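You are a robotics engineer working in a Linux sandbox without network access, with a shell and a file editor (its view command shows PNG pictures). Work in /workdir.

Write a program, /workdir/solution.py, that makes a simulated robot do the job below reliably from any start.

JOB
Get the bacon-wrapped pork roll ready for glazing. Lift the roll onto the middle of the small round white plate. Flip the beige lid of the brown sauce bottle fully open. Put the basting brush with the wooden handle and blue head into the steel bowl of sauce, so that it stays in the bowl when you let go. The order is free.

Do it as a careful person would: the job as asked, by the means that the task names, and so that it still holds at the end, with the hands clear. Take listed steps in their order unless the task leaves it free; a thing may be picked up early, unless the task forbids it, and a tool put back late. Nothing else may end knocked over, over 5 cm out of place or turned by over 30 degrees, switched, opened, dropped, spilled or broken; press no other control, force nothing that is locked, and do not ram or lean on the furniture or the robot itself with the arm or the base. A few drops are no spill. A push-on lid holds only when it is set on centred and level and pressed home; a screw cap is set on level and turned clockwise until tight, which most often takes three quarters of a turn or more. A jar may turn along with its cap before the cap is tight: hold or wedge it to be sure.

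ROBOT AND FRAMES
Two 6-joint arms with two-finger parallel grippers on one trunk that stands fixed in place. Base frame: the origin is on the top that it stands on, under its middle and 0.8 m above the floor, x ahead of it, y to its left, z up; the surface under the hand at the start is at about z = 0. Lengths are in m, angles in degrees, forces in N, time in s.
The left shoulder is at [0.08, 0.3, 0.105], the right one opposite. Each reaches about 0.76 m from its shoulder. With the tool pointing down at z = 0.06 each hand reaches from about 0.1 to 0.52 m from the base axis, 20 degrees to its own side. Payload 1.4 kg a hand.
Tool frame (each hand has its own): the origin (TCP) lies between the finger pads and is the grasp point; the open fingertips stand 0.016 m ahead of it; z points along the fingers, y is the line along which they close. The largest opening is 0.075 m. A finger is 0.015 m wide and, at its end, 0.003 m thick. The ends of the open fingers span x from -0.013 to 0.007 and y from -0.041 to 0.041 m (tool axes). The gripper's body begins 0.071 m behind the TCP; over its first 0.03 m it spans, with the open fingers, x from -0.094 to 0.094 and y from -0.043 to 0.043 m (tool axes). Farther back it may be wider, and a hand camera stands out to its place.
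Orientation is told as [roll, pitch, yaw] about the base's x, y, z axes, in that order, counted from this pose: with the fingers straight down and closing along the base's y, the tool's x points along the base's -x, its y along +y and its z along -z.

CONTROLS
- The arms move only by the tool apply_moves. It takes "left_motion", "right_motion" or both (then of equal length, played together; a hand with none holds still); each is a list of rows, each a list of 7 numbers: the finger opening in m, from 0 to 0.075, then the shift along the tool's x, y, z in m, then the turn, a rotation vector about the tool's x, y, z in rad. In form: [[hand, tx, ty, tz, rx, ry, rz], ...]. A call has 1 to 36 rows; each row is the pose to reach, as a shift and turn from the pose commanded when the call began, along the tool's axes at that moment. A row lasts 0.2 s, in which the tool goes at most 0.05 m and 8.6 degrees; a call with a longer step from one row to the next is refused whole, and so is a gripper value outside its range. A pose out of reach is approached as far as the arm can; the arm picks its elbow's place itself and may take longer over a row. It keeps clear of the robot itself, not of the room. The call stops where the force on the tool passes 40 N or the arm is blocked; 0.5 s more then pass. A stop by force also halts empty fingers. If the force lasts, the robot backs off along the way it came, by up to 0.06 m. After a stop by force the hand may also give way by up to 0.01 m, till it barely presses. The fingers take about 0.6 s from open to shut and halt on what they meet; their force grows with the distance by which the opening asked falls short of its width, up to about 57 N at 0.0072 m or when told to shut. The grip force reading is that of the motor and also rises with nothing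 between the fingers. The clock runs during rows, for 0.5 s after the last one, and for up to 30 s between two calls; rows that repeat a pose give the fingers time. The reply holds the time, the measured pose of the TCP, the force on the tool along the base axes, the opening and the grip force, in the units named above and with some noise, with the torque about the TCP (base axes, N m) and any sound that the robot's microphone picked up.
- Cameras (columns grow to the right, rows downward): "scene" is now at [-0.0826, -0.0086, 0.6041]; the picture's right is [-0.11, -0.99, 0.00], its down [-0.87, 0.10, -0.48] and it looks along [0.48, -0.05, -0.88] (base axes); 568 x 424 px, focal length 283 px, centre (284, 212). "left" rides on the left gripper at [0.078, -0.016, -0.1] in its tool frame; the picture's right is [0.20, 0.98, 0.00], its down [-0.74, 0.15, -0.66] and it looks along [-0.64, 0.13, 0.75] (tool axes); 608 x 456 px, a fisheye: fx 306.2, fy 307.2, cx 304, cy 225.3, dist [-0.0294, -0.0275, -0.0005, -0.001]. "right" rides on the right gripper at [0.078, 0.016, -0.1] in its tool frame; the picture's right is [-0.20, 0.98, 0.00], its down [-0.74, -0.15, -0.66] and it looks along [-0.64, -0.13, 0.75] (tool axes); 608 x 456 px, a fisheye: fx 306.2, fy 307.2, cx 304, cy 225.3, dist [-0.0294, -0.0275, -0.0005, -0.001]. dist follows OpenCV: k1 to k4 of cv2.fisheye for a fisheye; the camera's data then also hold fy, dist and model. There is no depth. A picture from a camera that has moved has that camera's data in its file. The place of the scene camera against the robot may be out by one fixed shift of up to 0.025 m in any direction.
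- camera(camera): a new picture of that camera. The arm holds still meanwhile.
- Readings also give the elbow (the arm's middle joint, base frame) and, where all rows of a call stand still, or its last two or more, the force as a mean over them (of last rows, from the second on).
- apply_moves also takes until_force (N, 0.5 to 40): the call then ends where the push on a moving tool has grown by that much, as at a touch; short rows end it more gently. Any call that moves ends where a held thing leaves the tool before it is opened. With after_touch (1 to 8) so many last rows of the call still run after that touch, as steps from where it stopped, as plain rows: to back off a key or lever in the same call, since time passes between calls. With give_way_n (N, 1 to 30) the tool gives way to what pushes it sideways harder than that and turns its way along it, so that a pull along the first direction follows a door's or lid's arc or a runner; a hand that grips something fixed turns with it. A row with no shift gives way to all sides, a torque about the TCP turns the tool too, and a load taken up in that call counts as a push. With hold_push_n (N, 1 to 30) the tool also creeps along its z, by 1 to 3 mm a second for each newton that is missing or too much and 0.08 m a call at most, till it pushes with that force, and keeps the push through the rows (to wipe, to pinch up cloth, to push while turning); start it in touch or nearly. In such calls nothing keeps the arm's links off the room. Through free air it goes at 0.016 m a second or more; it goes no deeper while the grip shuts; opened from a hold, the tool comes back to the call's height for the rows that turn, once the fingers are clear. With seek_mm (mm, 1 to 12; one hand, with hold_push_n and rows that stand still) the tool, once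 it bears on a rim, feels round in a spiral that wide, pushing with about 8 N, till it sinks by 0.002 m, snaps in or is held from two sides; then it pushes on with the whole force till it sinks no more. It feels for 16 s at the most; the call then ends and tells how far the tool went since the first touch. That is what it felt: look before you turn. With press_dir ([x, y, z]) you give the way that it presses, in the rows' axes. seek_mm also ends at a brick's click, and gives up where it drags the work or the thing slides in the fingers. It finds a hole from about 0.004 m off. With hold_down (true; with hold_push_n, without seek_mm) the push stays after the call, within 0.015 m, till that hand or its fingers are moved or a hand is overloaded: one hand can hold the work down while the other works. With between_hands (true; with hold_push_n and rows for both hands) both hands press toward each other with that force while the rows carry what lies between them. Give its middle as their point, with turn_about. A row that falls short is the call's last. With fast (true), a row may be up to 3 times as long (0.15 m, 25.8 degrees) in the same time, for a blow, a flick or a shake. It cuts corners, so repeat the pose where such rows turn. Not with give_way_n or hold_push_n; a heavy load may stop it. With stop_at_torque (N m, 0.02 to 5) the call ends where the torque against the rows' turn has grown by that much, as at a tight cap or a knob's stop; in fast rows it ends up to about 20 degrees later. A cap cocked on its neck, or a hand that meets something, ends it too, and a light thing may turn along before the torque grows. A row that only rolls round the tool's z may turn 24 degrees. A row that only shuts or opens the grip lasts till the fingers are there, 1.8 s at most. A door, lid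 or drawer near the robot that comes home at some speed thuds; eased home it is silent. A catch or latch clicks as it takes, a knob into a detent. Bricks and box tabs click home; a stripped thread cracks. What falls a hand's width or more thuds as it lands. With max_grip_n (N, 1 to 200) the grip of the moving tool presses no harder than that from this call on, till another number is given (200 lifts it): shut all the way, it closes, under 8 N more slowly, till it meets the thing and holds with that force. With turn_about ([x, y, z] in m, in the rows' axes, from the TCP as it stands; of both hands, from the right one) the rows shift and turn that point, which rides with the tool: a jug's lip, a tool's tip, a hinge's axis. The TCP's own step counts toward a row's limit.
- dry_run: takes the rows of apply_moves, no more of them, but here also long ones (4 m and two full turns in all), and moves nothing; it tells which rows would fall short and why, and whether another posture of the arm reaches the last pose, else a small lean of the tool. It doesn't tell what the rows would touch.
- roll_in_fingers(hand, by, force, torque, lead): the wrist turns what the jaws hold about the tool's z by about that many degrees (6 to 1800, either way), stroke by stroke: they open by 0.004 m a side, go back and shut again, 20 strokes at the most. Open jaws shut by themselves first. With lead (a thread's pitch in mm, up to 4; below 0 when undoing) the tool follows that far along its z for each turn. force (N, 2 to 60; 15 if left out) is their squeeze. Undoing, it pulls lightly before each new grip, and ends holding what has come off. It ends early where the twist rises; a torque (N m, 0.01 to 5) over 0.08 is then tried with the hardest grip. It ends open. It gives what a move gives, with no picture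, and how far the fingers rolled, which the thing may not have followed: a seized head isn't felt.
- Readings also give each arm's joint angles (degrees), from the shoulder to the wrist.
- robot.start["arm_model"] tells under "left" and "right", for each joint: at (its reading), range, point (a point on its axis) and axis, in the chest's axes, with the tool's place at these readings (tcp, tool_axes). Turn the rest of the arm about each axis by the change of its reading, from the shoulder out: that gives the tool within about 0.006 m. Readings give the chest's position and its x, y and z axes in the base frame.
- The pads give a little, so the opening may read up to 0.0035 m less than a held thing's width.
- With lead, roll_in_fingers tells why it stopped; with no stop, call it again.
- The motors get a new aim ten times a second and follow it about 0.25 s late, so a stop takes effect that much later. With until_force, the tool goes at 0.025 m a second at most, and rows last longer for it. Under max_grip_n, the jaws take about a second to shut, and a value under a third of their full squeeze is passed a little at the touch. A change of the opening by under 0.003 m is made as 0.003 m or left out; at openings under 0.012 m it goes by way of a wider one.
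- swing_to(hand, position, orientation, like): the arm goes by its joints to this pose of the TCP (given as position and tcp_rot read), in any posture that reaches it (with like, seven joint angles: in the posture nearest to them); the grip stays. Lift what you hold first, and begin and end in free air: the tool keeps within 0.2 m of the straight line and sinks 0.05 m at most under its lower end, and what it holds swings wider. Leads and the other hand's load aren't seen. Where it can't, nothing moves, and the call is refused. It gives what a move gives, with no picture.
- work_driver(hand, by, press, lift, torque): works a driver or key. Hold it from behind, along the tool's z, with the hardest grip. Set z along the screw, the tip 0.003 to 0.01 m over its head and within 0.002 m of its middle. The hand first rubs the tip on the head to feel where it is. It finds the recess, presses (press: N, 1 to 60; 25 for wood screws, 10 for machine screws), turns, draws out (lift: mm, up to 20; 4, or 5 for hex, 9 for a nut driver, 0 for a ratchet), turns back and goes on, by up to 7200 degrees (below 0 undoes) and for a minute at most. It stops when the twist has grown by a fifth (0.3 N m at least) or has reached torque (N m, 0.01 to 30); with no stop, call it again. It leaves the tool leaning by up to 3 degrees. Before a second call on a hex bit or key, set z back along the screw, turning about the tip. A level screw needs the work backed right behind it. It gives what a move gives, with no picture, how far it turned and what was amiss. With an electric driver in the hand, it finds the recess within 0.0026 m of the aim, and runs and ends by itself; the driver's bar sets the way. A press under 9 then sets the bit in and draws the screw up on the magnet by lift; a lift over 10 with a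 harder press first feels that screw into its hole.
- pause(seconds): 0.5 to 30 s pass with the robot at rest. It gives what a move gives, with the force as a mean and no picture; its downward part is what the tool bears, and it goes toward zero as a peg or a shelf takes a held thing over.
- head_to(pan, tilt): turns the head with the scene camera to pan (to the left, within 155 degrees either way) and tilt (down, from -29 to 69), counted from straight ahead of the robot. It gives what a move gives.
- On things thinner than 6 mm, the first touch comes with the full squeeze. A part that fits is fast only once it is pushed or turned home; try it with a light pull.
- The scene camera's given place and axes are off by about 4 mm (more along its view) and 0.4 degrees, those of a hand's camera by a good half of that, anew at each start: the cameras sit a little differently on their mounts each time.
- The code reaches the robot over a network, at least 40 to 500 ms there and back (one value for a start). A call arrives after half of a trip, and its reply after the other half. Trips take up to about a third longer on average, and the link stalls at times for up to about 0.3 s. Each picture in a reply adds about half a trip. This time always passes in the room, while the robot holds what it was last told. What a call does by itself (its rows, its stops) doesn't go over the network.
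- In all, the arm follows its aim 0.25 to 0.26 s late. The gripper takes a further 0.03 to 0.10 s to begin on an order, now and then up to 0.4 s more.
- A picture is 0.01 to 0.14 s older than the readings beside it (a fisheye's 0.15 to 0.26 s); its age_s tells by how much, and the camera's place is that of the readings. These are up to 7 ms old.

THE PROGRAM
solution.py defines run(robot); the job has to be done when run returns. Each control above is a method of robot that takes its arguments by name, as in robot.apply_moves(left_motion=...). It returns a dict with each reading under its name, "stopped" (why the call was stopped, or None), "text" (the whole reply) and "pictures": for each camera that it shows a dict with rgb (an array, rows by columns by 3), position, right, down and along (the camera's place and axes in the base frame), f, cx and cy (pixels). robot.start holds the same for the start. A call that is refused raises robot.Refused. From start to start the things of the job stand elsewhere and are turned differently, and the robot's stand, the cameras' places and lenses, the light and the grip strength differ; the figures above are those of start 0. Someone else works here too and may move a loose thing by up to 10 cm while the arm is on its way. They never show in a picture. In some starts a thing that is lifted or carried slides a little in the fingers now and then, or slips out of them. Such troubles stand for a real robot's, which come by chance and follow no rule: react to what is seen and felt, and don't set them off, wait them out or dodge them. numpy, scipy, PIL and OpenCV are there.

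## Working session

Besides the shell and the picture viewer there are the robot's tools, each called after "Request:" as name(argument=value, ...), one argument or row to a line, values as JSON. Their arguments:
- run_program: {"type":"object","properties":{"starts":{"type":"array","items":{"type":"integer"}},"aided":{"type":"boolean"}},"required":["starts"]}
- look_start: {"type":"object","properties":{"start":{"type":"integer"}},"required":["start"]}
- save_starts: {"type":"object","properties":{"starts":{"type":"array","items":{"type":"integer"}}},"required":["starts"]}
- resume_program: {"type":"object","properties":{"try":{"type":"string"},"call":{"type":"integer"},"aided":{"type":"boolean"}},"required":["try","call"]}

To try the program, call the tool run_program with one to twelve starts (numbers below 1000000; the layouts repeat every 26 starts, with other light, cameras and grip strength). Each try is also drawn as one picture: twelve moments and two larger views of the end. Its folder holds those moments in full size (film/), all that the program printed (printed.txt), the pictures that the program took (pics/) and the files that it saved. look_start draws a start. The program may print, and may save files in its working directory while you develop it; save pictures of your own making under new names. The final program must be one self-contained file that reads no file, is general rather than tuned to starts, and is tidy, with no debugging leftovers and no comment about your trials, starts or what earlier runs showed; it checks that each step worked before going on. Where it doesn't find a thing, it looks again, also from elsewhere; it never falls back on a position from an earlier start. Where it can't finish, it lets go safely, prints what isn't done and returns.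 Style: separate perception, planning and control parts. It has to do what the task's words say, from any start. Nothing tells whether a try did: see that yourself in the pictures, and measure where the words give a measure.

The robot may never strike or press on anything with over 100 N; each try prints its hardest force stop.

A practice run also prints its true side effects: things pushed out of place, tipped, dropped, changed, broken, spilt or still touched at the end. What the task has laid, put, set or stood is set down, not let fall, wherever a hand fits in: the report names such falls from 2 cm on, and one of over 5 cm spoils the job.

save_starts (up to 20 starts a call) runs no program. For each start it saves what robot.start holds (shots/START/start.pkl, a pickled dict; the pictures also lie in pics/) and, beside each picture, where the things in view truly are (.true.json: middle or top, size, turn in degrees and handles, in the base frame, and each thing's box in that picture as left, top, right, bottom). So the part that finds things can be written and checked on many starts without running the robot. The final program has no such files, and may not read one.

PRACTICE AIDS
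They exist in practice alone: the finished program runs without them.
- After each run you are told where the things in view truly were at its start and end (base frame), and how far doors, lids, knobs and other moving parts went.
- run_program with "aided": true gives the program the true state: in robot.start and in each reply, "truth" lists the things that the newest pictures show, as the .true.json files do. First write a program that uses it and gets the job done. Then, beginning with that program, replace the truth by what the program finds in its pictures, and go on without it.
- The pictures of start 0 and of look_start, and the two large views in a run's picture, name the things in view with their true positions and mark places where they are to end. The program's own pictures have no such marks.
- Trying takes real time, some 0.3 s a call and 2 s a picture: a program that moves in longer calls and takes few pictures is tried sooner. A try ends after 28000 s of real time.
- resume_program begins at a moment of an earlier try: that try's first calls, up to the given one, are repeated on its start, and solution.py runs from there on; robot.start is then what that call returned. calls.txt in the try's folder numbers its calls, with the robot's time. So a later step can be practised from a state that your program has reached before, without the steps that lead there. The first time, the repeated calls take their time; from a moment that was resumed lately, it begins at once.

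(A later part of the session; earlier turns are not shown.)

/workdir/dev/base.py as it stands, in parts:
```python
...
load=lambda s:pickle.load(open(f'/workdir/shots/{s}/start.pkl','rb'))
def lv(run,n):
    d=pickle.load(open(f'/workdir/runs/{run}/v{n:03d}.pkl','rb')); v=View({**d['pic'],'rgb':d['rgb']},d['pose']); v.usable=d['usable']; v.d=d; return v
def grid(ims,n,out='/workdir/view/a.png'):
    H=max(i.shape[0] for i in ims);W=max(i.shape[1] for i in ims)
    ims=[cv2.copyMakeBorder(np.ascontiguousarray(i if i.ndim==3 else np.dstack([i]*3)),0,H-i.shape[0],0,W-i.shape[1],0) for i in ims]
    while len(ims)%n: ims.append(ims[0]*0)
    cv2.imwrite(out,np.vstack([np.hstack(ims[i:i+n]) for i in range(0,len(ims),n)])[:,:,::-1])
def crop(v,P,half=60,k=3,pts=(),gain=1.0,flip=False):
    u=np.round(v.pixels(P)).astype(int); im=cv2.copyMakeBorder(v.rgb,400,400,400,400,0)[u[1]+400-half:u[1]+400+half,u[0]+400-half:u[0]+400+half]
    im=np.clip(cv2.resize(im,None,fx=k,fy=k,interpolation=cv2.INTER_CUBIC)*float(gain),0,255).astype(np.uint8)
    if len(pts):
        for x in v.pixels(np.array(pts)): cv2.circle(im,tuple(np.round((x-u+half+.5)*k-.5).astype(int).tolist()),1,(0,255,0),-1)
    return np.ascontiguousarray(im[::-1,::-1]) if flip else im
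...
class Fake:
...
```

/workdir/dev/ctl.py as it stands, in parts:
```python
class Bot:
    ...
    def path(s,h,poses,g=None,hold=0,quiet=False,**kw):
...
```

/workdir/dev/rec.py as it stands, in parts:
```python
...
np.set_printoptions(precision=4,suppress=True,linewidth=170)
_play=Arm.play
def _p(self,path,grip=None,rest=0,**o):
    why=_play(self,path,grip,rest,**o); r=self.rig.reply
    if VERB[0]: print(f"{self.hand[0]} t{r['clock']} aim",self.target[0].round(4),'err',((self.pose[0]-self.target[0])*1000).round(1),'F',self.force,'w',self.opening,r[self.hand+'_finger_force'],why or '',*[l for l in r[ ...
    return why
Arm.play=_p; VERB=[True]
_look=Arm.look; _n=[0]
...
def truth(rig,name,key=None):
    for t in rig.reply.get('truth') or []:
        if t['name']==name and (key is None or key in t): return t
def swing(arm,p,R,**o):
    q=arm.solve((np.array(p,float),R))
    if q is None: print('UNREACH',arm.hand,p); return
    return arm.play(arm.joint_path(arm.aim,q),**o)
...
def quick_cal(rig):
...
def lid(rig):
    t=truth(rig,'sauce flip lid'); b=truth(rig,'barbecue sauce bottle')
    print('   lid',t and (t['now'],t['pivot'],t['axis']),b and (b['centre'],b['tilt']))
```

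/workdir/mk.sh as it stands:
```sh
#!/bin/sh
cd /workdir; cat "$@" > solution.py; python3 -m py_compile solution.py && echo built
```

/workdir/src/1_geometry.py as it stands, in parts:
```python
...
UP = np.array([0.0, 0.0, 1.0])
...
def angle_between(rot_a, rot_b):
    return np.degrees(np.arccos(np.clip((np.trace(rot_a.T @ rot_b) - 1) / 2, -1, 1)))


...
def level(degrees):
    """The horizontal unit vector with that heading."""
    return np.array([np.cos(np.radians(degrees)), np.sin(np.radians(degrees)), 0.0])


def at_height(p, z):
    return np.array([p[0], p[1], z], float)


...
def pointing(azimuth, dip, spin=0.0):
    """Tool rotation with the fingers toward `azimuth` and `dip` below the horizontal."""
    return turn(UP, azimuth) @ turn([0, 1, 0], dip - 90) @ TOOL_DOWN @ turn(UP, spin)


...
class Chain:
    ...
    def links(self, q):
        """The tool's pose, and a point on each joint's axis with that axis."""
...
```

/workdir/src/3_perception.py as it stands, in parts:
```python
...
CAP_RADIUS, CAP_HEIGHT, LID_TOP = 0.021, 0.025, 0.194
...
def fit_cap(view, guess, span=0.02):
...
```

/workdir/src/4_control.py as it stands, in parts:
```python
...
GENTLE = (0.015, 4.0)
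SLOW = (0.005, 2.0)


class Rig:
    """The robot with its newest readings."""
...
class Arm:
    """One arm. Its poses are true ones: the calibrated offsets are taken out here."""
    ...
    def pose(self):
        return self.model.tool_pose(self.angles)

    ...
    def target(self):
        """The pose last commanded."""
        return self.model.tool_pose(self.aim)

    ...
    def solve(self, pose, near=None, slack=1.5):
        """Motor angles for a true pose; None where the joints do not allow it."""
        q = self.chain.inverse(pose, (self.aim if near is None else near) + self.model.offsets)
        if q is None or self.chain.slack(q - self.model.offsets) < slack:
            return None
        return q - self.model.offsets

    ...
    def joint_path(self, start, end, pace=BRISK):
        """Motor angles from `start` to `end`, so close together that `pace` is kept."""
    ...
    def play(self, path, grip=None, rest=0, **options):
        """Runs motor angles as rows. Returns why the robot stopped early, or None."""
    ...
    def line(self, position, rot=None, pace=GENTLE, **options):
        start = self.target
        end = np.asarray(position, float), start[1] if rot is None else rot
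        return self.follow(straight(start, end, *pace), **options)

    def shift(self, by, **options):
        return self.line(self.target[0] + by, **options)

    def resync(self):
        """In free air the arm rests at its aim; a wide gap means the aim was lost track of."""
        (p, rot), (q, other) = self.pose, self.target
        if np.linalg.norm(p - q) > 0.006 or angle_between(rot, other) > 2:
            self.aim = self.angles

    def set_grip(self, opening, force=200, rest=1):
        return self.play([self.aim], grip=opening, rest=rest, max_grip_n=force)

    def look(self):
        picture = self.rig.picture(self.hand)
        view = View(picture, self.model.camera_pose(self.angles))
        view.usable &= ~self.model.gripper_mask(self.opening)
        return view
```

```bash
cd /workdir && cat > dev/e5.py <<'EOF'
def capfit(arm,g,span=.02):
    p,s,vis=fit_cap(arm.look(),g,span); print('   cap',p,round(s,2),round(vis,2)); return p
def run(robot):
    B=np.array(truth(type('x',(),{'reply':robot.start}),'sauce flip lid')['centre'])*[1,1,0]+[.001,0,LID_TOP]
    rig=Rig(robot); quick_cal(rig); L,R=rig.arms['left'],rig.arms['right']
    rot=pointing(-80,5)
    swing(L,B+[0,0,.02]+level(-70)*-.07,pointing(-65,35),rest=1); c=capfit(L,B)
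    G=lambda c:c-[0,0,.069]+rot[:,2]*.003
    L.line(G(c)-rot[:,2]*.055,rot,rest=1); c2=capfit(L,c,.006)
    L.line(G(c),rest=1); L.look(); lid(rig)
    L.set_grip(0,30,3); L.look(); lid(rig)
    L.shift([0,0,-.01],rest=2); L.look(); lid(rig)
    rot=max((pointing(65,8,sp) for sp in (90,-90)),key=lambda r:r[0,0])
    P=lambda c:c+[-.0265,.002,-.014]-rot@[.001,0,.016]
    swing(R,P(B)-rot[:,2]*.06+[0,0,.04],rot,grip=0.0,rest=1,max_grip_n=15); c=capfit(R,B)
    R.line(P(c)-rot[:,2]*.035,rest=1); c=capfit(R,c,.006)
    R.line(P(c),rest=1); capfit(R,c,.004); lid(rig)
    for k in range(16):
        R.shift([0,0,.005],rest=2); R.look(); lid(rig); print('     L',((L.pose[0]-L.target[0])*1000).round(1),L.force)
        if truth(rig,'sauce flip lid')['now']>10: break
EOF
./mk.sh src/[1234]_*.py dev/rec.py dev/e5.py
```

```text
built
```

Request:
run_program(
  starts=[0],
  aided=true,
)

```text
start 0: the program ran to its end; ended at 44 s after 50 calls; force stops 0; side effects: sauce bottle is still touched; picture: runs/009_start0/film.png
truly, at the start (base frame, m): bacon-wrapped pork roll middle [0.438, 0.284, 0.043]; side plate top [0.38, -0.02, 0.006], turned -90.0 degrees; sauce flip lid middle [0.239, 0.1, 0.191], turned to -0.0 degrees (shut 0.0, open 150.0); pastry brush middle [0.251, -0.171, 0.022], turned -92.0 degrees; steel sauce bowl middle [0.44, -0.185, 0.026], turned -90.0 degrees; clear zip bag middle [0.466, 0.287, 0.02], its own corners [[0.355, 0.435, 0.02], [0.329, 0.163, 0.02], [0.578, 0.139, 0.02], [0.604, 0.411, 0.02]], 100% lying open; pounded pork cutlet middle [0.376, -0.386, 0.007]; ham slice middle [0.487, -0.337, 0.003], its own corners [[0.437, -0.287, 0.003], [0.437, -0.387, 0.003], [0.537, -0.387, 0.003], [0.537, -0.287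, 0.003]], 100% lying open; white prep tray middle [0.485, -0.39, 0.008], turned -90.0 degrees; tongs middle [0.268, -0.386, 0.015], turned -90.0 degrees; slab of sliced bacon middle [0.354, 0.474, 0.026]; shaker flap middle [0.539, 0.442, 0.167], turned to 62.0 degrees (shut 0.0, open 130.0); black sifter cap middle [0.542, 0.448, 0.145], turned -90.0 degrees; barbecue rub shaker middle [0.542, 0.448, 0.086], turned -90.0 degrees; Swiss cheese slice middle [0.487, -0.445, 0.003], its own corners [[0.442, -0.4, 0.003], [0.442, -0.49, 0.003], [0.532, -0.49, 0.003], [0.532, -0.4, 0.003]], 100% lying open; bamboo cutting board middle [0.59, 0.287, 0.01], turned -92.0 degrees
truly, at the end (base frame, m): bacon-wrapped pork roll middle [0.438, 0.284, 0.043]; side plate top [0.38, -0.02, 0.006], turned -90.0 degrees; sauce flip lid middle [0.238, 0.098, 0.191], turned to -0.0 degrees (shut 0.0, open 150.0); pastry brush middle [0.251, -0.171, 0.022], turned -92.0 degrees; steel sauce bowl middle [0.44, -0.185, 0.026], turned -90.0 degrees; barbecue sauce bottle middle [0.24, 0.099, 0.094], turned -91.0 degrees; side plate middle [0.38, -0.02, 0.01], turned -90.0 degrees; clear zip bag middle [0.466, 0.287, 0.02], its own corners [[0.355, 0.435, 0.02], [0.329, 0.163, 0.02], [0.578, 0.139, 0.02], [0.604, 0.411, 0.02]], 100% lying open; slab of sliced bacon middle [0.354, 0.474, 0.026]; bamboo cutting board middle [0.59, 0.287, 0.01], turned -92.0 degrees; bacon wrapper middle [0.346, 0.498, 0.018], its own corners [[0.187, 0.54, 0.023], [0.229, 0.368, 0.0], [0.525, 0.465, 0.02], [0.382, 0.596, 0.07]], 99% lying open
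truly, parts that move: sauce flip lid turns from 0 (shut) to 150 (open) degrees: -0 at the start, -0 to 0.5 on the way, -0 at the end; shaker flap turns from 0 (shut) to 130 (open) degrees: 62 at the start, 62 to 62 on the way, 62 at the end
aim [0.1899 0.0791 0.2044] err [ -1.4  -1.2 -15. ] F [ 0.7  1.6 -5. ] w 0.0 0.1 
   lid (0.5, [0.259, 0.097, 0.188], [0.01, 1.0, 0.01]) ([0.239, 0.099, 0.094], 1)
     L [-0.8 -1.2 10.1] [-0.7 -0.2  5.5]
r t31.1 aim [0.1899 0.0791 0.2094] err [-1.   0.2 -5.3] F [-1.3 -0.7 -0.8] w 0.0 0.0 
   lid (-0.0, [0.259, 0.097, 0.188], [0.01, 1.0, 0.01]) ([0.24, 0.099, 0.094], 1)
     L [-0.7 -1.1 10.1] [-1.1 -0.8  6.1]
r t32.4 aim [0.1899 0.0791 0.2144] err [-0.2  0.4 -1.1] F [-0.5  0.7 -2.4] w 0.0 0.0 
   lid (-0.0, [0.259, 0.097, 0.188], [0.01, 1.0, 0.01]) ([0.24, 0.099, 0.094], 1)
     L [-0.7 -1.1 10.1] [-1.1 -0.1  6.1]
r t33.7 aim [0.1899 0.0791 0.2194] err [-0.3  0.1 -0.2] F [0.  0.5 0.1] w 0.0 0.1 
   lid (-0.0, [0.259, 0.098, 0.188], [0.01, 1.0, 0.01]) ([0.24, 0.099, 0.094], 1)
     L [-0.7 -1.1 10. ] [-0.5 -0.7  5.1]
r t35.0 aim [0.1899 0.0791 0.2244] err [-0.6  0.3 -1.1] F [-0.7 -0.6 -2.6] w 0.0 0.1 
   lid (-0.0, [0.259, 0.098, 0.188], [0.01, 1.0, 0.01]) ([0.24, 0.099, 0.094], 1)
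     L [-0.8 -1.1 10. ] [-0.9  0.7  5. ]
r t36.3 aim [0.1899 0.0791 0.2294] err [-0.  -0.2 -0.3] F [ 0.1  1.  -2.2] w 0.0 0.0 
   lid (-0.0, [0.259, 0.098, 0.188], [0.01, 1.0, 0.01]) ([0.24, 0.099, 0.094], 1)
     L [-0.7 -1.1 10. ] [-0.2  0.   5.1]
r t37.6 aim [0.1899 0.0791 0.2344] err [-0.3 -0.1 -0.4] F [ 0.7  0.4 -2.5] w 0.0 0.0 
   lid (-0.0, [0.259, 0.098, 0.188], [0.01, 1.0, 0.01]) ([0.24, 0.099, 0.094], 1)
     L [-0.8 -1.1 10. ] [-0.4 -0.2  5.5]
r t38.9 aim [0.1899 0.0791 0.2394] err [-0.6  0.1 -0.6] F [-0.1  0.3 -2.4] w 0.0 0.0 
   lid (-0.0, [0.259, 0.098, 0.188], [0.01, 1.0, 0.01]) ([0.24, 0.099, 0.094], 1)
     L [-0.8 -1.1 10. ] [ 0.7 -0.8  5.7]
r t40.2 aim [0.1899 0.0791 0.2444] err [-0.6 -0.1 -0.1] F [-0.5 -1.1 -1.4] w 0.0 0.0 
   lid (-0.0, [0.259, 0.098, 0.188], [0.01, 1.0, 0.01]) ([0.24, 0.099, 0.094], 1)
     L [-0.8 -1.1 10. ] [-0.2 -0.5  6. ]
r t41.5 aim [0.1899 0.0791 0.2494] err [-0.  -0.   0.4] F [ 0.4 -0.4 -1.7] w 0.0 0.1 
   lid (-0.0, [0.259, 0.098, 0.188], [0.01, 1.0, 0.01]) ([0.24, 0.099, 0.094], 1)
     L [-0.8 -1.1 10. ] [-0.3  0.7  5.3]
r t42.8 aim [0.1899 0.0791 0.2544] err [-0.   0.2 -0.6] F [-0.4  0.3 -1.2] w 0.0 0.2 
   lid (-0.0, [0.259, 0.098, 0.188], [0.01, 1.0, 0.01]) ([0.24, 0.099, 0.094], 1)
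     L [-0.8 -1.1 10. ] [-1.7  0.   5.5]
r t44.1 aim [0.1899 0.0791 0.2594] err [-0.3  0.1 -0.3] F [ 0.3  0.7 -2.4] w 0.0 0.0 
   lid (-0.0, [0.259, 0.098, 0.188], [0.01, 1.0, 0.01]) ([0.24, 0.099, 0.094], 1)
     L [-0.8 -1.1 10. ] [-0.3  0.7  4.9]
```

```bash
cd /workdir && head -42 runs/009_start0/printed.txt; cat > /tmp/v.py <<'EOF'
exec(open('/workdir/dev/base.py').read())
ims=[]
for n in (1,2,3,4,6,7,8,10,12,13,14,15):
    v=lv('009_start0',n); ims.append(cv2.resize(v.rgb,None,fx=.7,fy=.7))
grid(ims,4)
EOF
python3 /tmp/v.py
```

```text
l t1.8 aim [0.33 0.3  0.24] err [-1.5 -0.7 -1.5] F [ 1.8 -1.1  1.3] w 0.075 0.1 
r t3.6 aim [ 0.33 -0.3   0.24] err [-0.9  0.2 -1.8] F [ 1.1 -1.9  2.2] w 0.075 0.0 
l t6.4 aim [0.2161 0.1658 0.214 ] err [-0.5  0.9 -0.1] F [ 0.4 -0.3  1.3] w 0.075 0.2 
   cap [0.2295 0.0976 0.1931] 0.89 1.0
l t9.2 aim [0.2205 0.1487 0.1287] err [-0.3  0.9 -0.2] F [-0.8  0.1  1. ] w 0.075 0.1 
   cap [0.2317 0.0925 0.1988] 0.38 1.0
l t11.0 aim [0.2301 0.0947 0.1239] err [-1.1  0.7 -0.2] F [-0.9 -0.3  0.6] w 0.075 0.1 
   lid (-0.0, [0.261, 0.1, 0.187], [0.0, 1.0, 0.0]) ([0.24, 0.1, 0.093], 0)
l t13.3 aim [0.2301 0.0947 0.1239] err [-0.4 -0.1  0.2] F [-0.9  0.1  2.5] w 0.061 28.3 
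   lid (-0.0, [0.261, 0.1, 0.187], [0.0, 1.0, 0.0]) ([0.24, 0.1, 0.093], 0)
l t14.6 aim [0.2301 0.0947 0.1139] err [-0.9 -1.3 10.2] F [-0.2 -0.4  4.9] w 0.061 27.8 
   lid (-0.0, [0.259, 0.097, 0.188], [0.01, 1.0, 0.01]) ([0.239, 0.098, 0.094], 1)
r t19.9 aim [0.1808 0.0342 0.2306] err [ 0.  -0.  -0.9] F [0.2 2.3 1.2] w 0.0 0.0 
   cap [0.2248 0.0923 0.1913] 0.99 1.0
r t21.7 aim [0.1761 0.049  0.1844] err [ 0.1  0.6 -1. ] F [ 1.2 -0.7  3.2] w 0.0 0.0 
   cap [0.224  0.091  0.1912] 0.92 1.0
r t23.2 aim [0.1899 0.0791 0.1794] err [ 0.7 -1.  -1.7] F [-1.1 -2.5 -0.3] w 0.0 0.1 
   cap [0.226  0.0908 0.1912] 0.85 1.0
   lid (-0.0, [0.259, 0.097, 0.188], [0.01, 1.0, 0.01]) ([0.239, 0.098, 0.094], 1)
r t24.6 aim [0.1899 0.0791 0.1844] err [ 0.7 -0.8 -1. ] F [ 0.8  0.3 -1.8] w 0.0 0.0 
   lid (-0.0, [0.259, 0.097, 0.188], [0.01, 1.0, 0.01]) ([0.239, 0.098, 0.094], 1)
     L [-0.9 -1.2 10.1] [-0.6  0.8  5.3]
r t25.9 aim [0.1899 0.0791 0.1894] err [-0.1  0.  -3.7] F [-0.2  0.5 -4.4] w 0.0 0.0 
   lid (0.2, [0.259, 0.097, 0.188], [0.01, 1.0, 0.01]) ([0.239, 0.098, 0.094], 1)
     L [-0.9 -1.2 10.1] [ 0.3 -0.4  5.1]
r t27.2 aim [0.1899 0.0791 0.1944] err [-0.6 -0.5 -7.6] F [ 0.4  1.8 -3.9] w 0.0 0.1 
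   lid (0.3, [0.259, 0.097, 0.188], [0.01, 1.0, 0.01]) ([0.239, 0.099, 0.094], 1)
     L [-0.9 -1.2 10.1] [ 0.  -0.9  6.1]
r t28.5 aim [0.1899 0.0791 0.1994] err [ -1.3  -0.6 -11.2] F [-0.1 -0.8 -3.8] w 0.0 0.0 
   lid (0.4, [0.259, 0.097, 0.188], [0.01, 1.0, 0.01]) ([0.239, 0.099, 0.094], 1)
     L [-0.8 -1.2 10.1] [ 0.3 -0.7  4.6]
r t29.8 aim [0.1899 0.0791 0.2044] err [ -1.4  -1.2 -15. ] F [ 0.7  1.6 -5. ] w 0.0 0.1 
   lid (0.5, [0.259, 0.097, 0.188], [0.01, 1.0, 0.01]) ([0.239, 0.099, 0.094], 1)
     L [-0.8 -1.2 10.1] [-0.7 -0.2  5.5]
r t31.1 aim [0.1899 0.0791 0.2094] err [-1.   0.2 -5.3] F [-1.3 -0.7 -0.8] w 0.0 0.0 
   lid (-0.0, [0.259, 0.097, 0.188], [0.01, 1.0, 0.01]) ([0.24, 0.099, 0.094], 1)
     L [-0.7 -1.1 10.1] [-1.1 -0.8  6.1]
r t32.4 aim [0.1899 0.0791 0.2144] err [-0.2  0.4 -1.1] F [-0.5  0.7 -2.4] w 0.0 0.0 
   lid (-0.0, [0.259, 0.097, 0.188], [0.01, 1.0, 0.01]) ([0.24, 0.099, 0.094], 1)
     L [-0.7 -1.1 10.1] [-1.1 -0.1  6.1]
r t33.7 aim [0.1899 0.0791 0.2194] err [-0.3  0.1 -0.2] F [0.  0.5 0.1] w 0.0 0.1 
   lid (-0.0, [0.259, 0.098, 0.188], [0.01, 1.0, 0.01]) ([0.24, 0.099, 0.094], 1)
```

View /workdir/view/a.png

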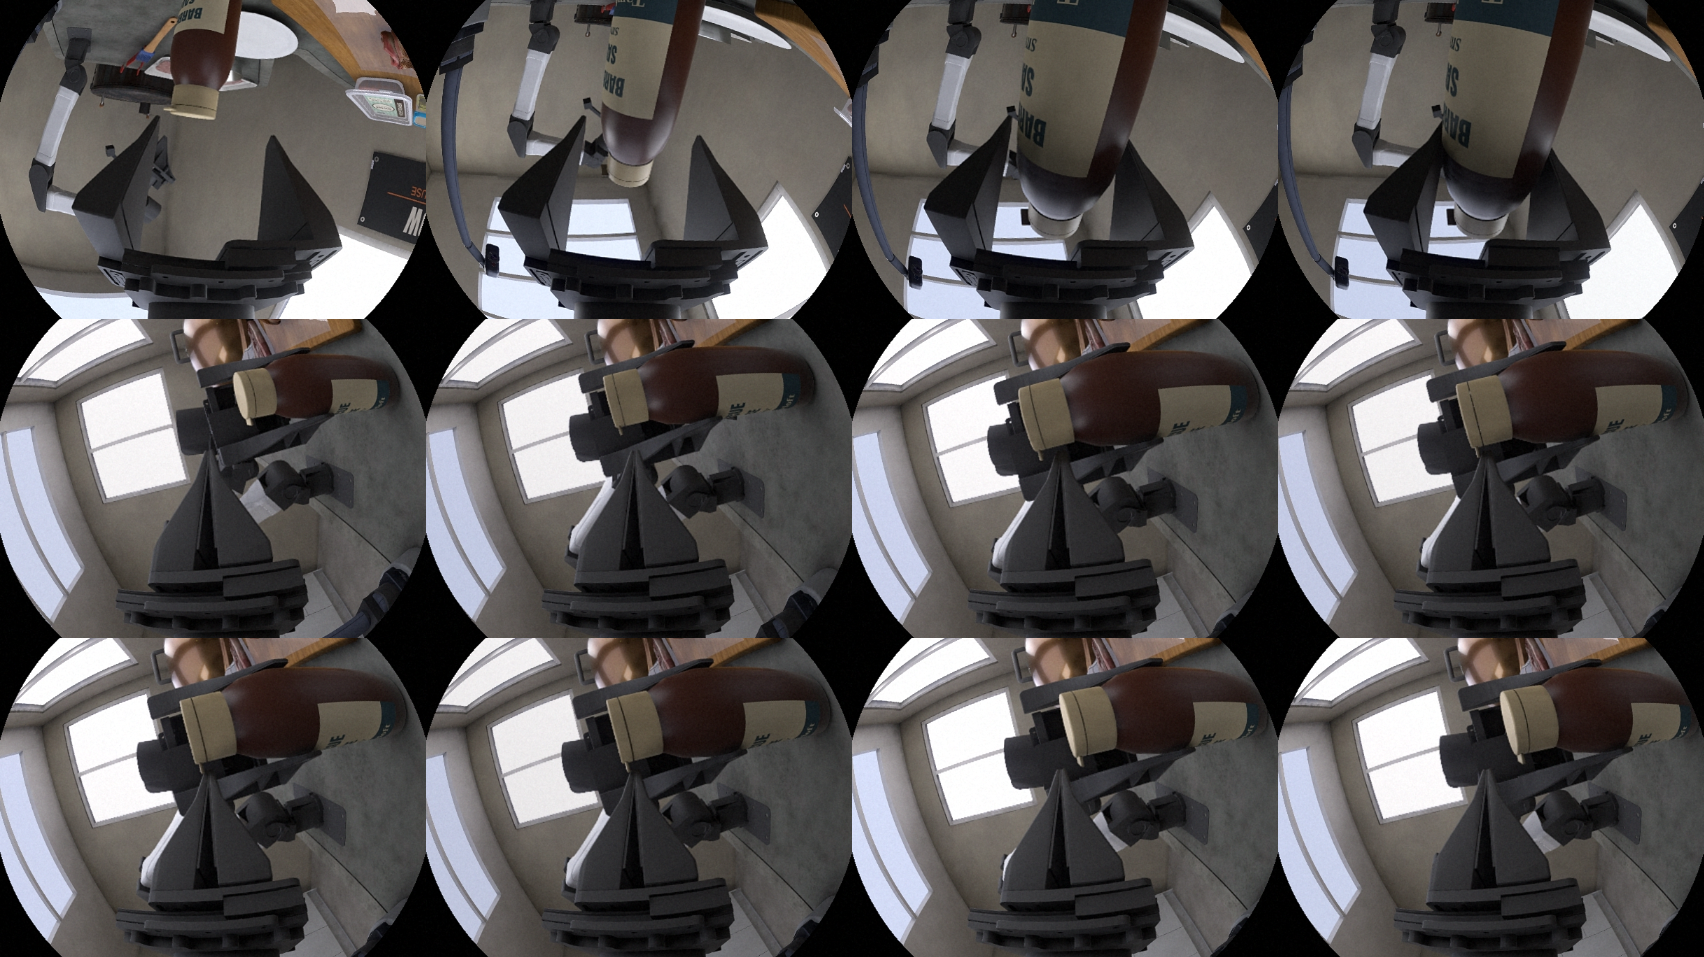

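View /workdir/runs/009_start0/film.png

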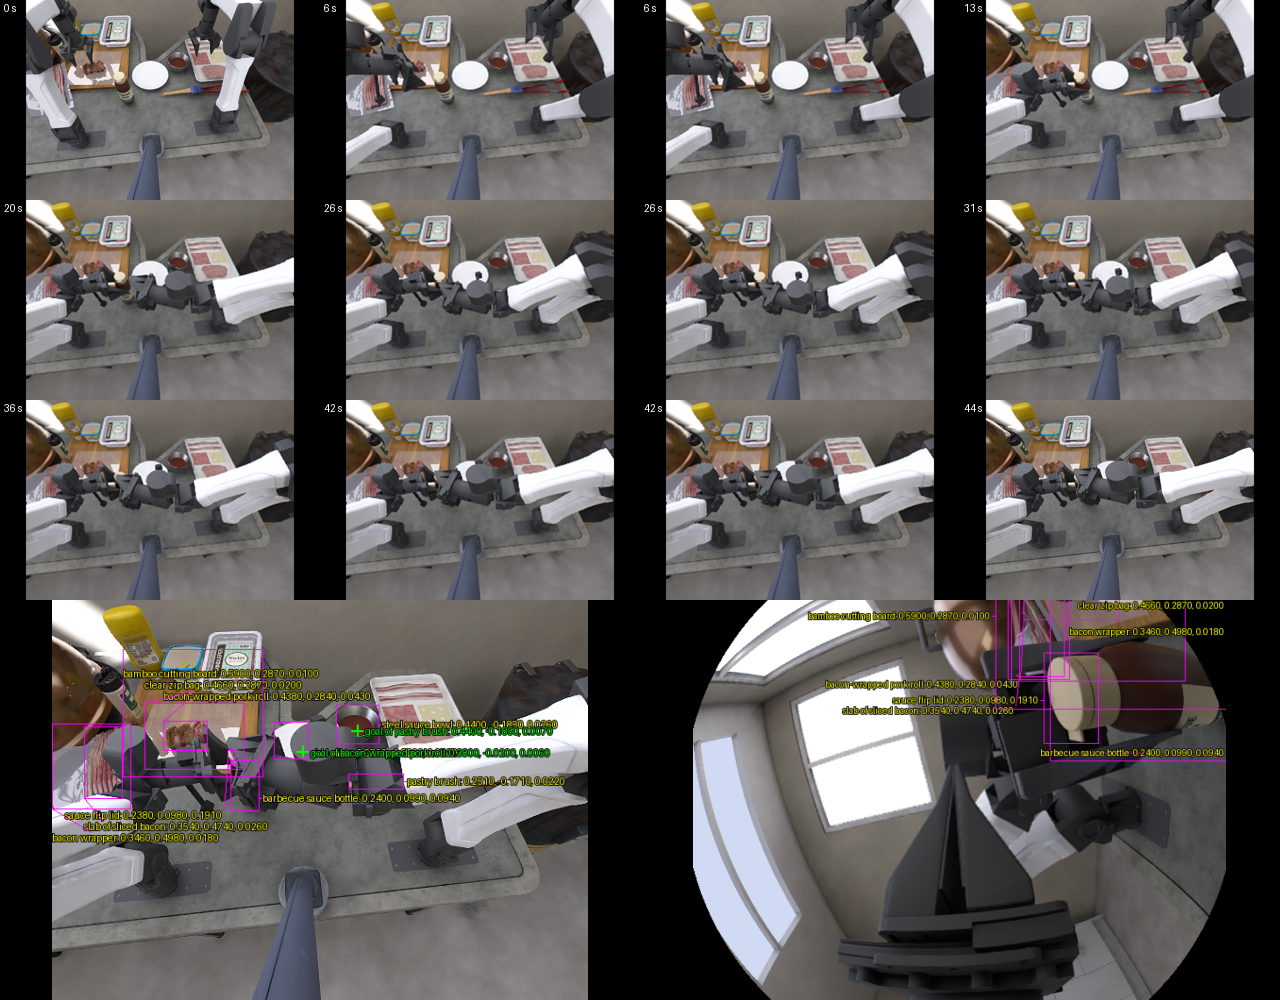

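```bash
cd /workdir && cat > /tmp/v.py <<'EOF'
exec(open('/workdir/dev/base.py').read())
ims=[]
for n in (7,8,9,10,11,12,13,14):
    v=lv('009_start0',n); p,R=v.d['tool']
    ims.append(crop(v,p+R@[0.001,0,.016],45,5,gain=2.0))
    print(n,p+R@[0.001,0,.016],R[:,2],R[:,0])
grid(ims,4)
EOF
python3 /tmp/v.py
```

```text
7 [0.1837 0.0635 0.1811] [ 0.4114  0.8999 -0.1448] [ 0.9096 -0.4156  0.0017]
8 [0.1981 0.092  0.1754] [ 0.4172  0.897  -0.1462] [ 0.9065 -0.4222 -0.0035]
9 [0.1982 0.0922 0.1812] [ 0.4182  0.8976 -0.1393] [ 0.9061 -0.423  -0.0053]
10 [0.1973 0.093  0.1833] [ 0.4152  0.8974 -0.1496] [ 0.9075 -0.4201 -0.0017]
11 [0.1968 0.0925 0.1841] [ 0.4109  0.896  -0.1684] [ 0.9092 -0.4163  0.0036]
12 [0.196  0.0923 0.1854] [ 0.408   0.8957 -0.1769] [ 0.9104 -0.4137  0.0053]
13 [0.1958 0.0918 0.1864] [ 0.4062  0.8937 -0.1905] [ 0.9112 -0.4119  0.0106]
14 [0.1964 0.0932 0.2017] [ 0.4113  0.8983 -0.1547] [ 0.9092 -0.4163 -0.0001]
```

View /workdir/view/a.png

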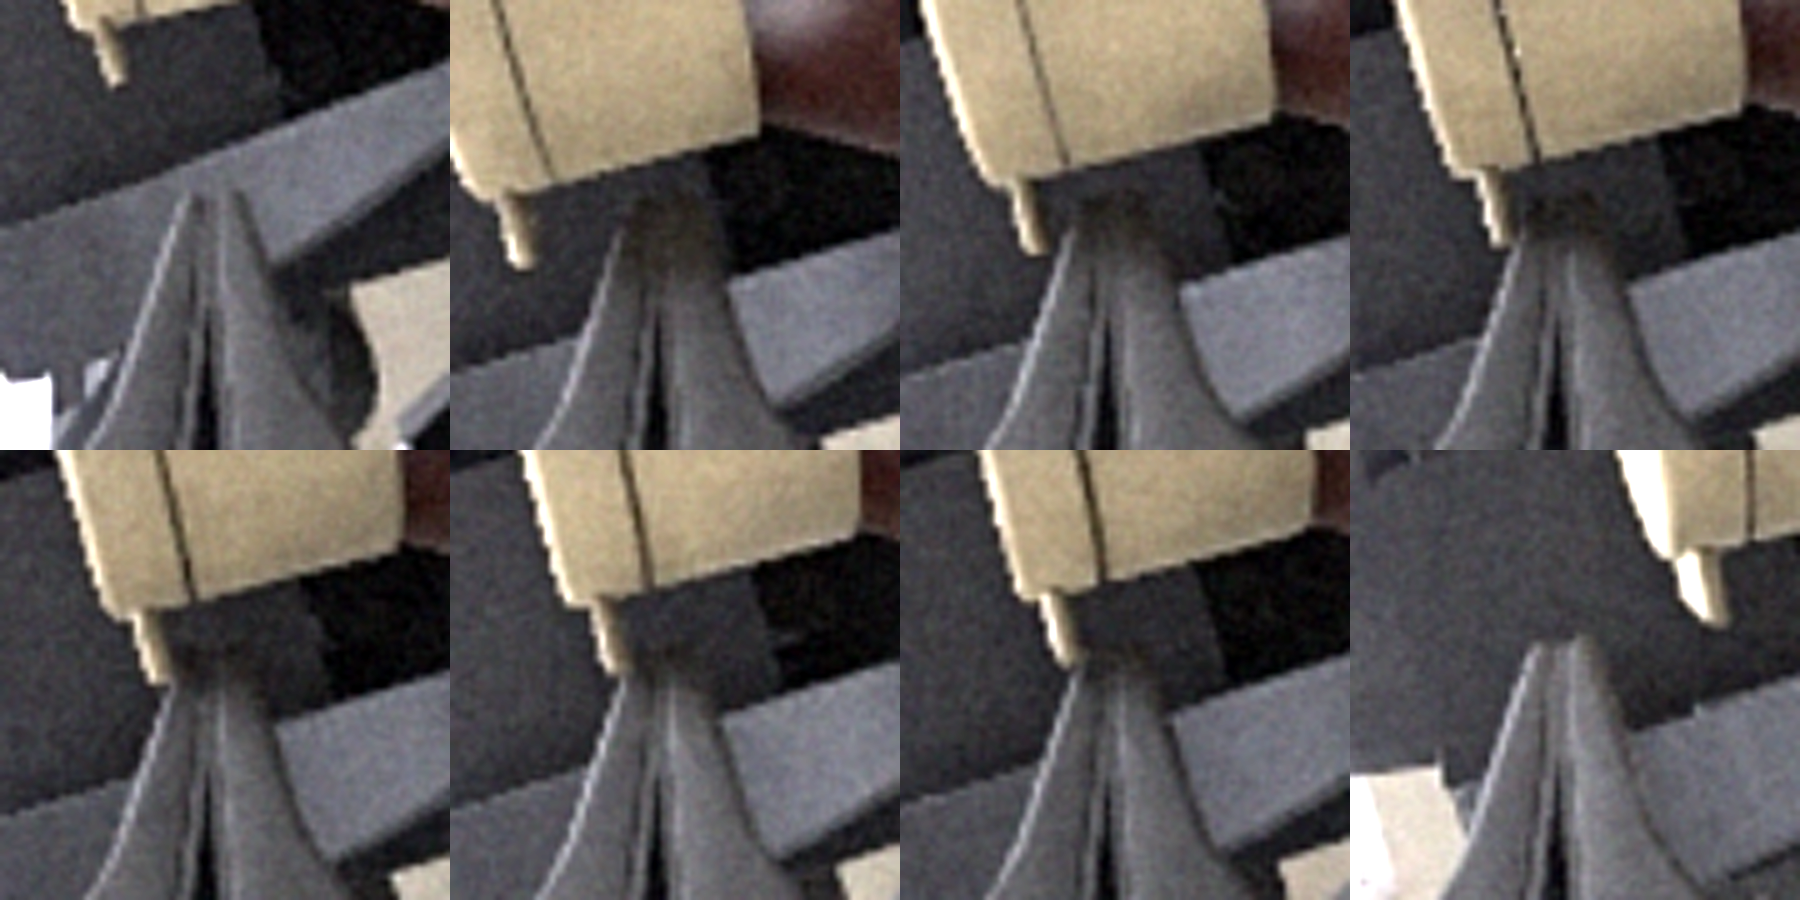

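```bash
cd /workdir && python3 - <<'EOF'
import re
s=open('dev/rec.py').read()
s=s.replace("_play=Arm.play","""_LOG=open('log.txt','w') if 'runs' in os.getcwd() or not os.path.exists('src') else open('/dev/null','w')
_print=print
def print(*a,**k): _print(*a,file=_LOG,flush=True)
_play=Arm.play; DATA=[]""")
s=s.replace("    return why\n","    DATA.append((self.hand,self.aim,self.angles,self.force,np.array(r[self.hand+'_wrist_torque']),self.model.offsets)); pickle.dump(DATA,open('data.pk','wb'))\n    return why\n")
open('dev/rec.py','w').write(s)
s=open('src/4_control.py').read()
s=s.replace("SLOW = (0.005, 2.0)\n","SLOW = (0.005, 2.0)\nJOINT_STIFFNESS = np.array([80.0, 80.0, 80.0, 10.0, 10.0, 10.0])\n")
s=s.replace("    def resync(self):",'''    def loaded(self, q, force, point):
        """The aim at which the soft joints, held at `q`, exert `force` at `point`."""
        _, _, points, axes = self.chain.links(q + self.model.offsets)
        torques = np.cross(axes, point - points) @ force
        return q + np.degrees(torques / JOINT_STIFFNESS)

    def resync(self):''')
open('src/4_control.py','w').write(s)
EOF
cat > dev/e5.py <<'EOF'
def capfit(arm,g,span=.02):
    p,s,vis=fit_cap(arm.look(),g,span); print('   cap',p,round(s,2),round(vis,2)); return p
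def run(robot):
    B=np.array(truth(type('x',(),{'reply':robot.start}),'sauce flip lid')['centre'])*[1,1,0]+[.001,0,LID_TOP]
    rig=Rig(robot); quick_cal(rig); L,R=rig.arms['left'],rig.arms['right']
    rot=pointing(-80,5)
    swing(L,B+[0,0,.02]+level(-70)*-.07,pointing(-65,35),rest=1); c=capfit(L,B)
    G=lambda c:c-[0,0,.069]+rot[:,2]*.003
    L.line(G(c)-rot[:,2]*.055,rot,rest=1)
    L.line(G(c),rest=1)
    L.set_grip(0,30,3); lid(rig); qL=L.angles; pL=L.pose[0]
    rot=max((pointing(70,2,sp) for sp in (90,-90)),key=lambda r:r[0,0])
    P=lambda c:c+[-.0255,.006,-.011]-rot@[.001,0,.016]
    swing(R,P(B)-rot[:,2]*.06+[0,0,.04],rot,grip=0.0,rest=1,max_grip_n=15); c=capfit(R,B)
    R.line(P(c)-rot[:,2]*.035,rest=1); c=capfit(R,c,.006)
    R.line(P(c),rest=1); capfit(R,c,.004); lid(rig)
    q=R.solve((P(c)+[0,0,.003],rot)); tip=P(c)+rot@[.001,0,.016]
    for f in (2,4,6,8,10,12,14,17,20):
        L.play(L.joint_path(L.aim,L.loaded(qL,-UP*f*.8,pL),GENTLE))
        R.play(R.joint_path(R.aim,R.loaded(q,np.array([1.5+.1*f,0,f]),tip),SLOW),rest=2); R.look(); lid(rig); print(f,'     L',((L.pose[0]-pL)*1000).round(1),'R',((R.pose[0]-P(c))*1000).round(1),angle_between(R.pose[1],rot).round(1))
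        if truth(rig,'sauce flip lid')['now']>10: break
    L.play(L.joint_path(L.aim,qL,GENTLE)); R.look(); lid(rig)
EOF
./mk.sh src/[1234]_*.py dev/rec.py dev/e5.py
```

```text
built
```

Request:
run_program(
  starts=[0],
  aided=true,
)

```text
start 0: the program ran to its end; ended at 29 s after 21 calls; force stops 0; side effects: sauce bottle is still touched; picture: runs/010_start0/film.png
truly, at the start (base frame, m): bacon-wrapped pork roll middle [0.438, 0.284, 0.043]; side plate top [0.38, -0.02, 0.006], turned -90.0 degrees; sauce flip lid middle [0.239, 0.1, 0.191], turned to -0.0 degrees (shut 0.0, open 150.0); pastry brush middle [0.251, -0.171, 0.022], turned -92.0 degrees; steel sauce bowl middle [0.44, -0.185, 0.026], turned -90.0 degrees; clear zip bag middle [0.466, 0.287, 0.02], its own corners [[0.355, 0.435, 0.02], [0.329, 0.163, 0.02], [0.578, 0.139, 0.02], [0.604, 0.411, 0.02]], 100% lying open; pounded pork cutlet middle [0.376, -0.386, 0.007]; ham slice middle [0.487, -0.337, 0.003], its own corners [[0.437, -0.287, 0.003], [0.437, -0.387, 0.003], [0.537, -0.387, 0.003], [0.537, -0.287, 0.003]], 100% lying open; white prep tray middle [0.485, -0.39, 0.008], turned -90.0 degrees; tongs middle [0.268, -0.386, 0.015], turned -90.0 degrees; slab of sliced bacon middle [0.354, 0.474, 0.026]; shaker flap middle [0.539, 0.442, 0.167], turned to 62.0 degrees (shut 0.0, open 130.0); black sifter cap middle [0.542, 0.448, 0.145], turned -90.0 degrees; barbecue rub shaker middle [0.542, 0.448, 0.086], turned -90.0 degrees; Swiss cheese slice middle [0.487, -0.445, 0.003], its own corners [[0.442, -0.4, 0.003], [0.442, -0.49, 0.003], [0.532, -0.49, 0.003], [0.532, -0.4, 0.003]], 100% lying open; bamboo cutting board middle [0.59, 0.287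, 0.01], turned -92.0 degrees
truly, at the end (base frame, m): bacon-wrapped pork roll middle [0.438, 0.284, 0.043]; side plate top [0.38, -0.02, 0.006], turned -90.0 degrees; sauce flip lid middle [0.246, 0.1, 0.203], turned to 36.4 degrees (shut 0.0, open 150.0); pastry brush middle [0.251, -0.171, 0.022], turned -92.0 degrees; steel sauce bowl middle [0.44, -0.185, 0.026], turned -90.0 degrees; barbecue sauce bottle middle [0.24, 0.101, 0.093], turned -90.0 degrees; side plate middle [0.38, -0.02, 0.01], turned -90.0 degrees; clear zip bag middle [0.466, 0.287, 0.02], its own corners [[0.355, 0.435, 0.02], [0.329, 0.163, 0.02], [0.578, 0.139, 0.02], [0.604, 0.411, 0.02]], 100% lying open; slab of sliced bacon middle [0.354, 0.474, 0.026]; bamboo cutting board middle [0.59, 0.287, 0.01], turned -92.0 degrees; bacon wrapper middle [0.346, 0.498, 0.018], its own corners [[0.187, 0.54, 0.023], [0.229, 0.368, 0.0], [0.525, 0.465, 0.02], [0.382, 0.596, 0.07]], 99% lying open
truly, parts that move: sauce flip lid turns from 0 (shut) to 150 (open) degrees: -0 at the start, -0 to 36.4 on the way, 36.4 at the end; shaker flap turns from 0 (shut) to 130 (open) degrees: 62 at the start, 62 to 62 on the way, 62 at the end
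```

```bash
cd /workdir && tail -n +6 runs/010_start0/log.txt
```

```text
l t10.8 aim [0.2301 0.0944 0.1241] err [-0.8  0.2  0.2] F [-0.8 -0.3  2.3] w 0.075 0.0 
l t13.0 aim [0.2301 0.0944 0.1241] err [-0.5  0.5  0.3] F [ 0.2 -0.9 -0.6] w 0.061 28.7 
   lid (-0.0, [0.261, 0.1, 0.187], [0.0, 1.0, 0.0]) ([0.24, 0.1, 0.093], 0)
r t18.4 aim [0.1876 0.0349 0.2257] err [-0.2 -0.  -0.8] F [0.7 1.6 2.4] w 0.0 0.0 
   cap [0.2265 0.0944 0.1901] 0.97 1.0
r t20.2 aim [0.1826 0.0529 0.1809] err [-0.2  0.5 -0.2] F [ 0.5 -0.8  1.9] w 0.0 0.1 
   cap [0.2254 0.0931 0.1914] 0.96 1.0
r t21.8 aim [0.1935 0.0844 0.1809] err [ 0.4 -0.9 -2. ] F [-1.5 -3.3  1.6] w 0.0 0.0 
   cap [0.2276 0.0932 0.191 ] 0.87 0.93
   lid (-0.0, [0.261, 0.1, 0.187], [0.0, 1.0, 0.0]) ([0.24, 0.1, 0.093], 0)
l t22.7 aim [0.2273 0.096  0.1171] err [ 2.2 -1.   6.7] F [-1.3 -0.4  3.1] w 0.061 28.9 
r t24.7 aim [0.2007 0.0815 0.2037] err [ -3.4   1.8 -18.4] F [-1.3 -0.3 -6.4] w 0.0 0.1 
   lid (0.6, [0.262, 0.101, 0.187], [0.0, 1.0, 0.0]) ([0.24, 0.1, 0.093], 0)
2      L [-0.   0.2 -0.5] R [ 3.8 -1.   4.4] 0.8
l t25.6 aim [0.2248 0.0972 0.1099] err [ 4.6 -1.1 13.9] F [ 3.4 -2.   8.3] w 0.061 28.9 
r t27.4 aim [0.2016 0.0808 0.2232] err [-1.1  0.6 -2.6] F [ 0.4 -0.1 -1.1] w 0.0 0.1 
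   lid (36.4, [0.261, 0.101, 0.187], [-0.01, 1.0, 0.0]) ([0.24, 0.101, 0.093], 0)
4      L [-0.6  0.8 -2.6] R [ 7.  -2.9 39.7] 7.7
l t28.5 aim [0.2296 0.0949 0.1244] err [-0.4  0.1 -0.1] F [-0.9  0.2  0.3] w 0.061 28.1 
   lid (36.4, [0.261, 0.101, 0.187], [-0.01, 1.0, 0.0]) ([0.24, 0.101, 0.093], 0)
```

```bash
cd /workdir && cat > /tmp/v.py <<'EOF'
exec(open('/workdir/dev/base.py').read())
ims=[]
for n in (3,4,5,6):
    v=lv('010_start0',n); p,R=v.d['tool']
    ims.append(crop(v,p+R@[0.001,0,.016],90,2.5,gain=2.0))
grid(ims,4)
rig=Rig(Fake(0))
for h,aim,q,F,T,off in pickle.load(open('/workdir/runs/010_start0/data.pk','rb'))[4:]:
    p,rot,pts,ax=rig.arms[h].chain.links(q)
    tau=-(np.cross(ax,p-pts)@F+ax@T)
    print(h[0],'q',q.round(0),'e',(aim-q).round(2),'tau',tau.round(2))
print(rig.arms['left'].chain.low,rig.arms['left'].chain.high)
EOF
python3 /tmp/v.py; grep -i -n "click\|sound" runs/010_start0/calls.txt | head; tail -5 runs/010_start0/calls.txt | cut -c1-300
```

```text
l q [ 18. -42. 170. -32.  28. -11.] e [ 0.01  0.41  0.02 -0.57  0.1   0.17] tau [-0.25  0.47  0.74  0.28  0.21 -0.07]
l q [ 18. -42. 170. -32.  28. -11.] e [ 0.11  0.43 -0.   -0.52  0.1   0.14] tau [-0.1  -0.18 -0.19 -0.1  -0.02 -0.04]
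r q [ 81. -30. 156. -38. 100. -83.] e [-0.09 -0.03 -0.03 -0.05 -0.12 -0.21] tau [ 0.09  0.48  1.19  0.47 -0.    0.1 ]
r q [ 83. -15. 160. -58. 102. -83.] e [ 0.04 -0.15  0.01  0.15  0.19 -0.03] tau [ 0.24  0.7   0.65  0.4  -0.1   0.07]
r q [ 81.  -7. 154. -60. 100. -83.] e [-0.01 -0.26 -0.27  0.43 -0.25 -0.07] tau [-0.12  0.88  0.01  0.33 -0.12  0.08]
l q [ 18. -42. 170. -32.  28. -11.] e [-0.03  0.29  0.35  1.28  0.11 -0.06] tau [-0.3   0.57  0.89  0.29  0.23 -0.15]
r q [ 81.  -8. 153. -58. 100. -83.] e [-0.05 -0.34 -0.34 -3.32  1.24 -0.7 ] tau [-0.52 -2.37 -2.73 -1.44  0.19 -0.31]
l q [ 17. -42. 170. -32.  29. -11.] e [ 0.16  1.19  0.49  2.56  0.06 -0.5 ] tau [ 0.28  1.38  3.6   1.29 -0.26 -0.12]
r q [ 81.  -9. 152. -64. 102. -85.] e [-0.19 -0.17 -0.07 -0.23 -0.05 -0.09] tau [ 0.11 -0.43 -0.49 -0.27 -0.02 -0.06]
l q [ 18. -42. 170. -32.  28. -11.] e [-0.01  0.15 -0.25  0.4  -0.09 -0.32] tau [-0.16  0.15  0.02  0.05  0.15  0.01]
[-148.  -88.    2.  -88.    2. -118.] [173. 118. 175.  88. 178. 118.]
17 25.6 s apply_moves
18 27.4 s apply_moves
19 27.5 s camera
20 28.5 s apply_moves
21 28.6 s camera
```

View /workdir/view/a.png

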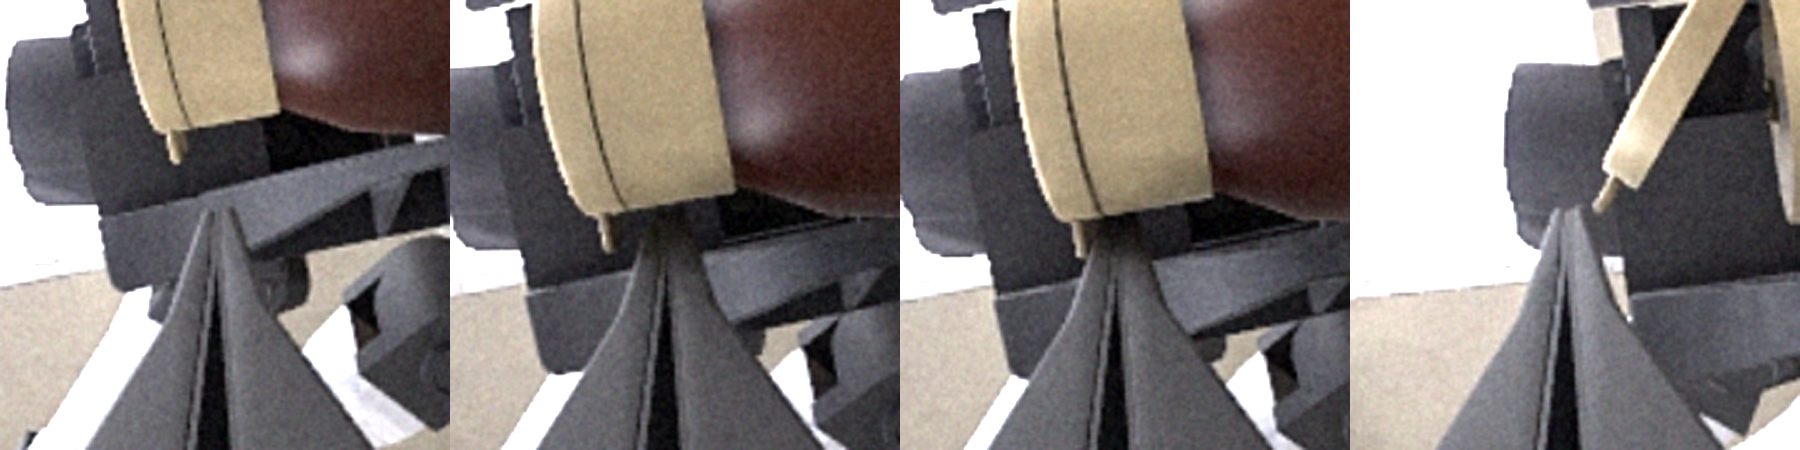

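```bash
cd /workdir && sed -i 's/^JOINT_STIFFNESS.*/JOINT_STIFFNESS = np.array([200.0, 250.0, 250.0, 22.0, 15.0, 20.0])/' src/4_control.py && cat > dev/e7.py <<'EOF'
def tp(rig,name,*keys):
    t=truth(rig,name); print('   ',name,t and {k:t[k] for k in t if k not in('name','box')}); return t
def run(robot):
    rig=Rig(robot); quick_cal(rig); L,R=rig.arms['left'],rig.arms['right']
    dL=np.array([-.009,-.002,-.001]); dR=np.array([-.013,-.005,-.003])
    # roll
    rot=pointing(-81,65); c=np.array([.438,.284,.045])+dL
    swing(L,c-rot[:,2]*.13,rot,rest=1); L.look(); t=tp(rig,'bacon-wrapped pork roll')
    L.line(c-rot[:,2]*.06,rest=1); L.look(); t=tp(rig,'bacon-wrapped pork roll'); c=np.array(t['centre'])+dL+[0,0,.002]
    L.line(c-rot[:,2]*.06); L.line(c,rest=1); L.look()
    L.set_grip(0,6,5); L.look(); tp(rig,'bacon-wrapped pork roll')
    L.shift([0,0,.05],rest=1); L.look(); tp(rig,'bacon-wrapped pork roll')
    p=np.array([.38,-.02,.006+.025])+dL
    L.line(at_height(p,.095),pointing(-60,65),rest=1); L.look(); tp(rig,'bacon-wrapped pork roll')
    L.line(p+[0,0,.01],rest=1); L.look(); tp(rig,'bacon-wrapped pork roll')
    for k in range(3): L.shift([0,0,-.005],rest=1); L.look(); tp(rig,'bacon-wrapped pork roll')
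    L.set_grip(.075,200,3); L.look(); L.shift(-L.target[1][:,2]*.1,rest=1); L.look(); tp(rig,'bacon-wrapped pork roll')
    swing(L,[.33,.3,.24],pointing(0,55))
    # brush
    for h in (.16,.08,.05):
        t=truth(rig,'pastry brush') or dict(handles=[[.253,-.133,.015]],yaw=-92); g=np.array(t['handles'][0])+dR
        rot=pointing(t['yaw']+180,90)
        swing(R,at_height(g,h),rot if h<.1 else pointing(t['yaw']+180,75),grip=.045,rest=1) if 0 else swing(R,at_height(g,h),pointing(t['yaw']+180,75 if h>.1 else 90),grip=.045,rest=1)
        R.look(); tp(rig,'pastry brush')
    t=truth(rig,'pastry brush'); g=np.array(t['handles'][0])+dR
    R.line(at_height(g,.05),pointing(t['yaw']+180,90)); R.line(at_height(g,.026),rest=1); R.look()
    R.line(at_height(g,.005),pace=SLOW,until_force=5); R.look()
    R.line(R.pose[0]+[0,0,.002],rest=1)
    R.set_grip(0,25,4); R.look(); tp(rig,'pastry brush')
    R.shift([0,0,.08],rest=1); R.look(); tp(rig,'pastry brush')
EOF
./mk.sh src/[1234]_*.py dev/rec.py dev/e7.py
```

```text
built
```

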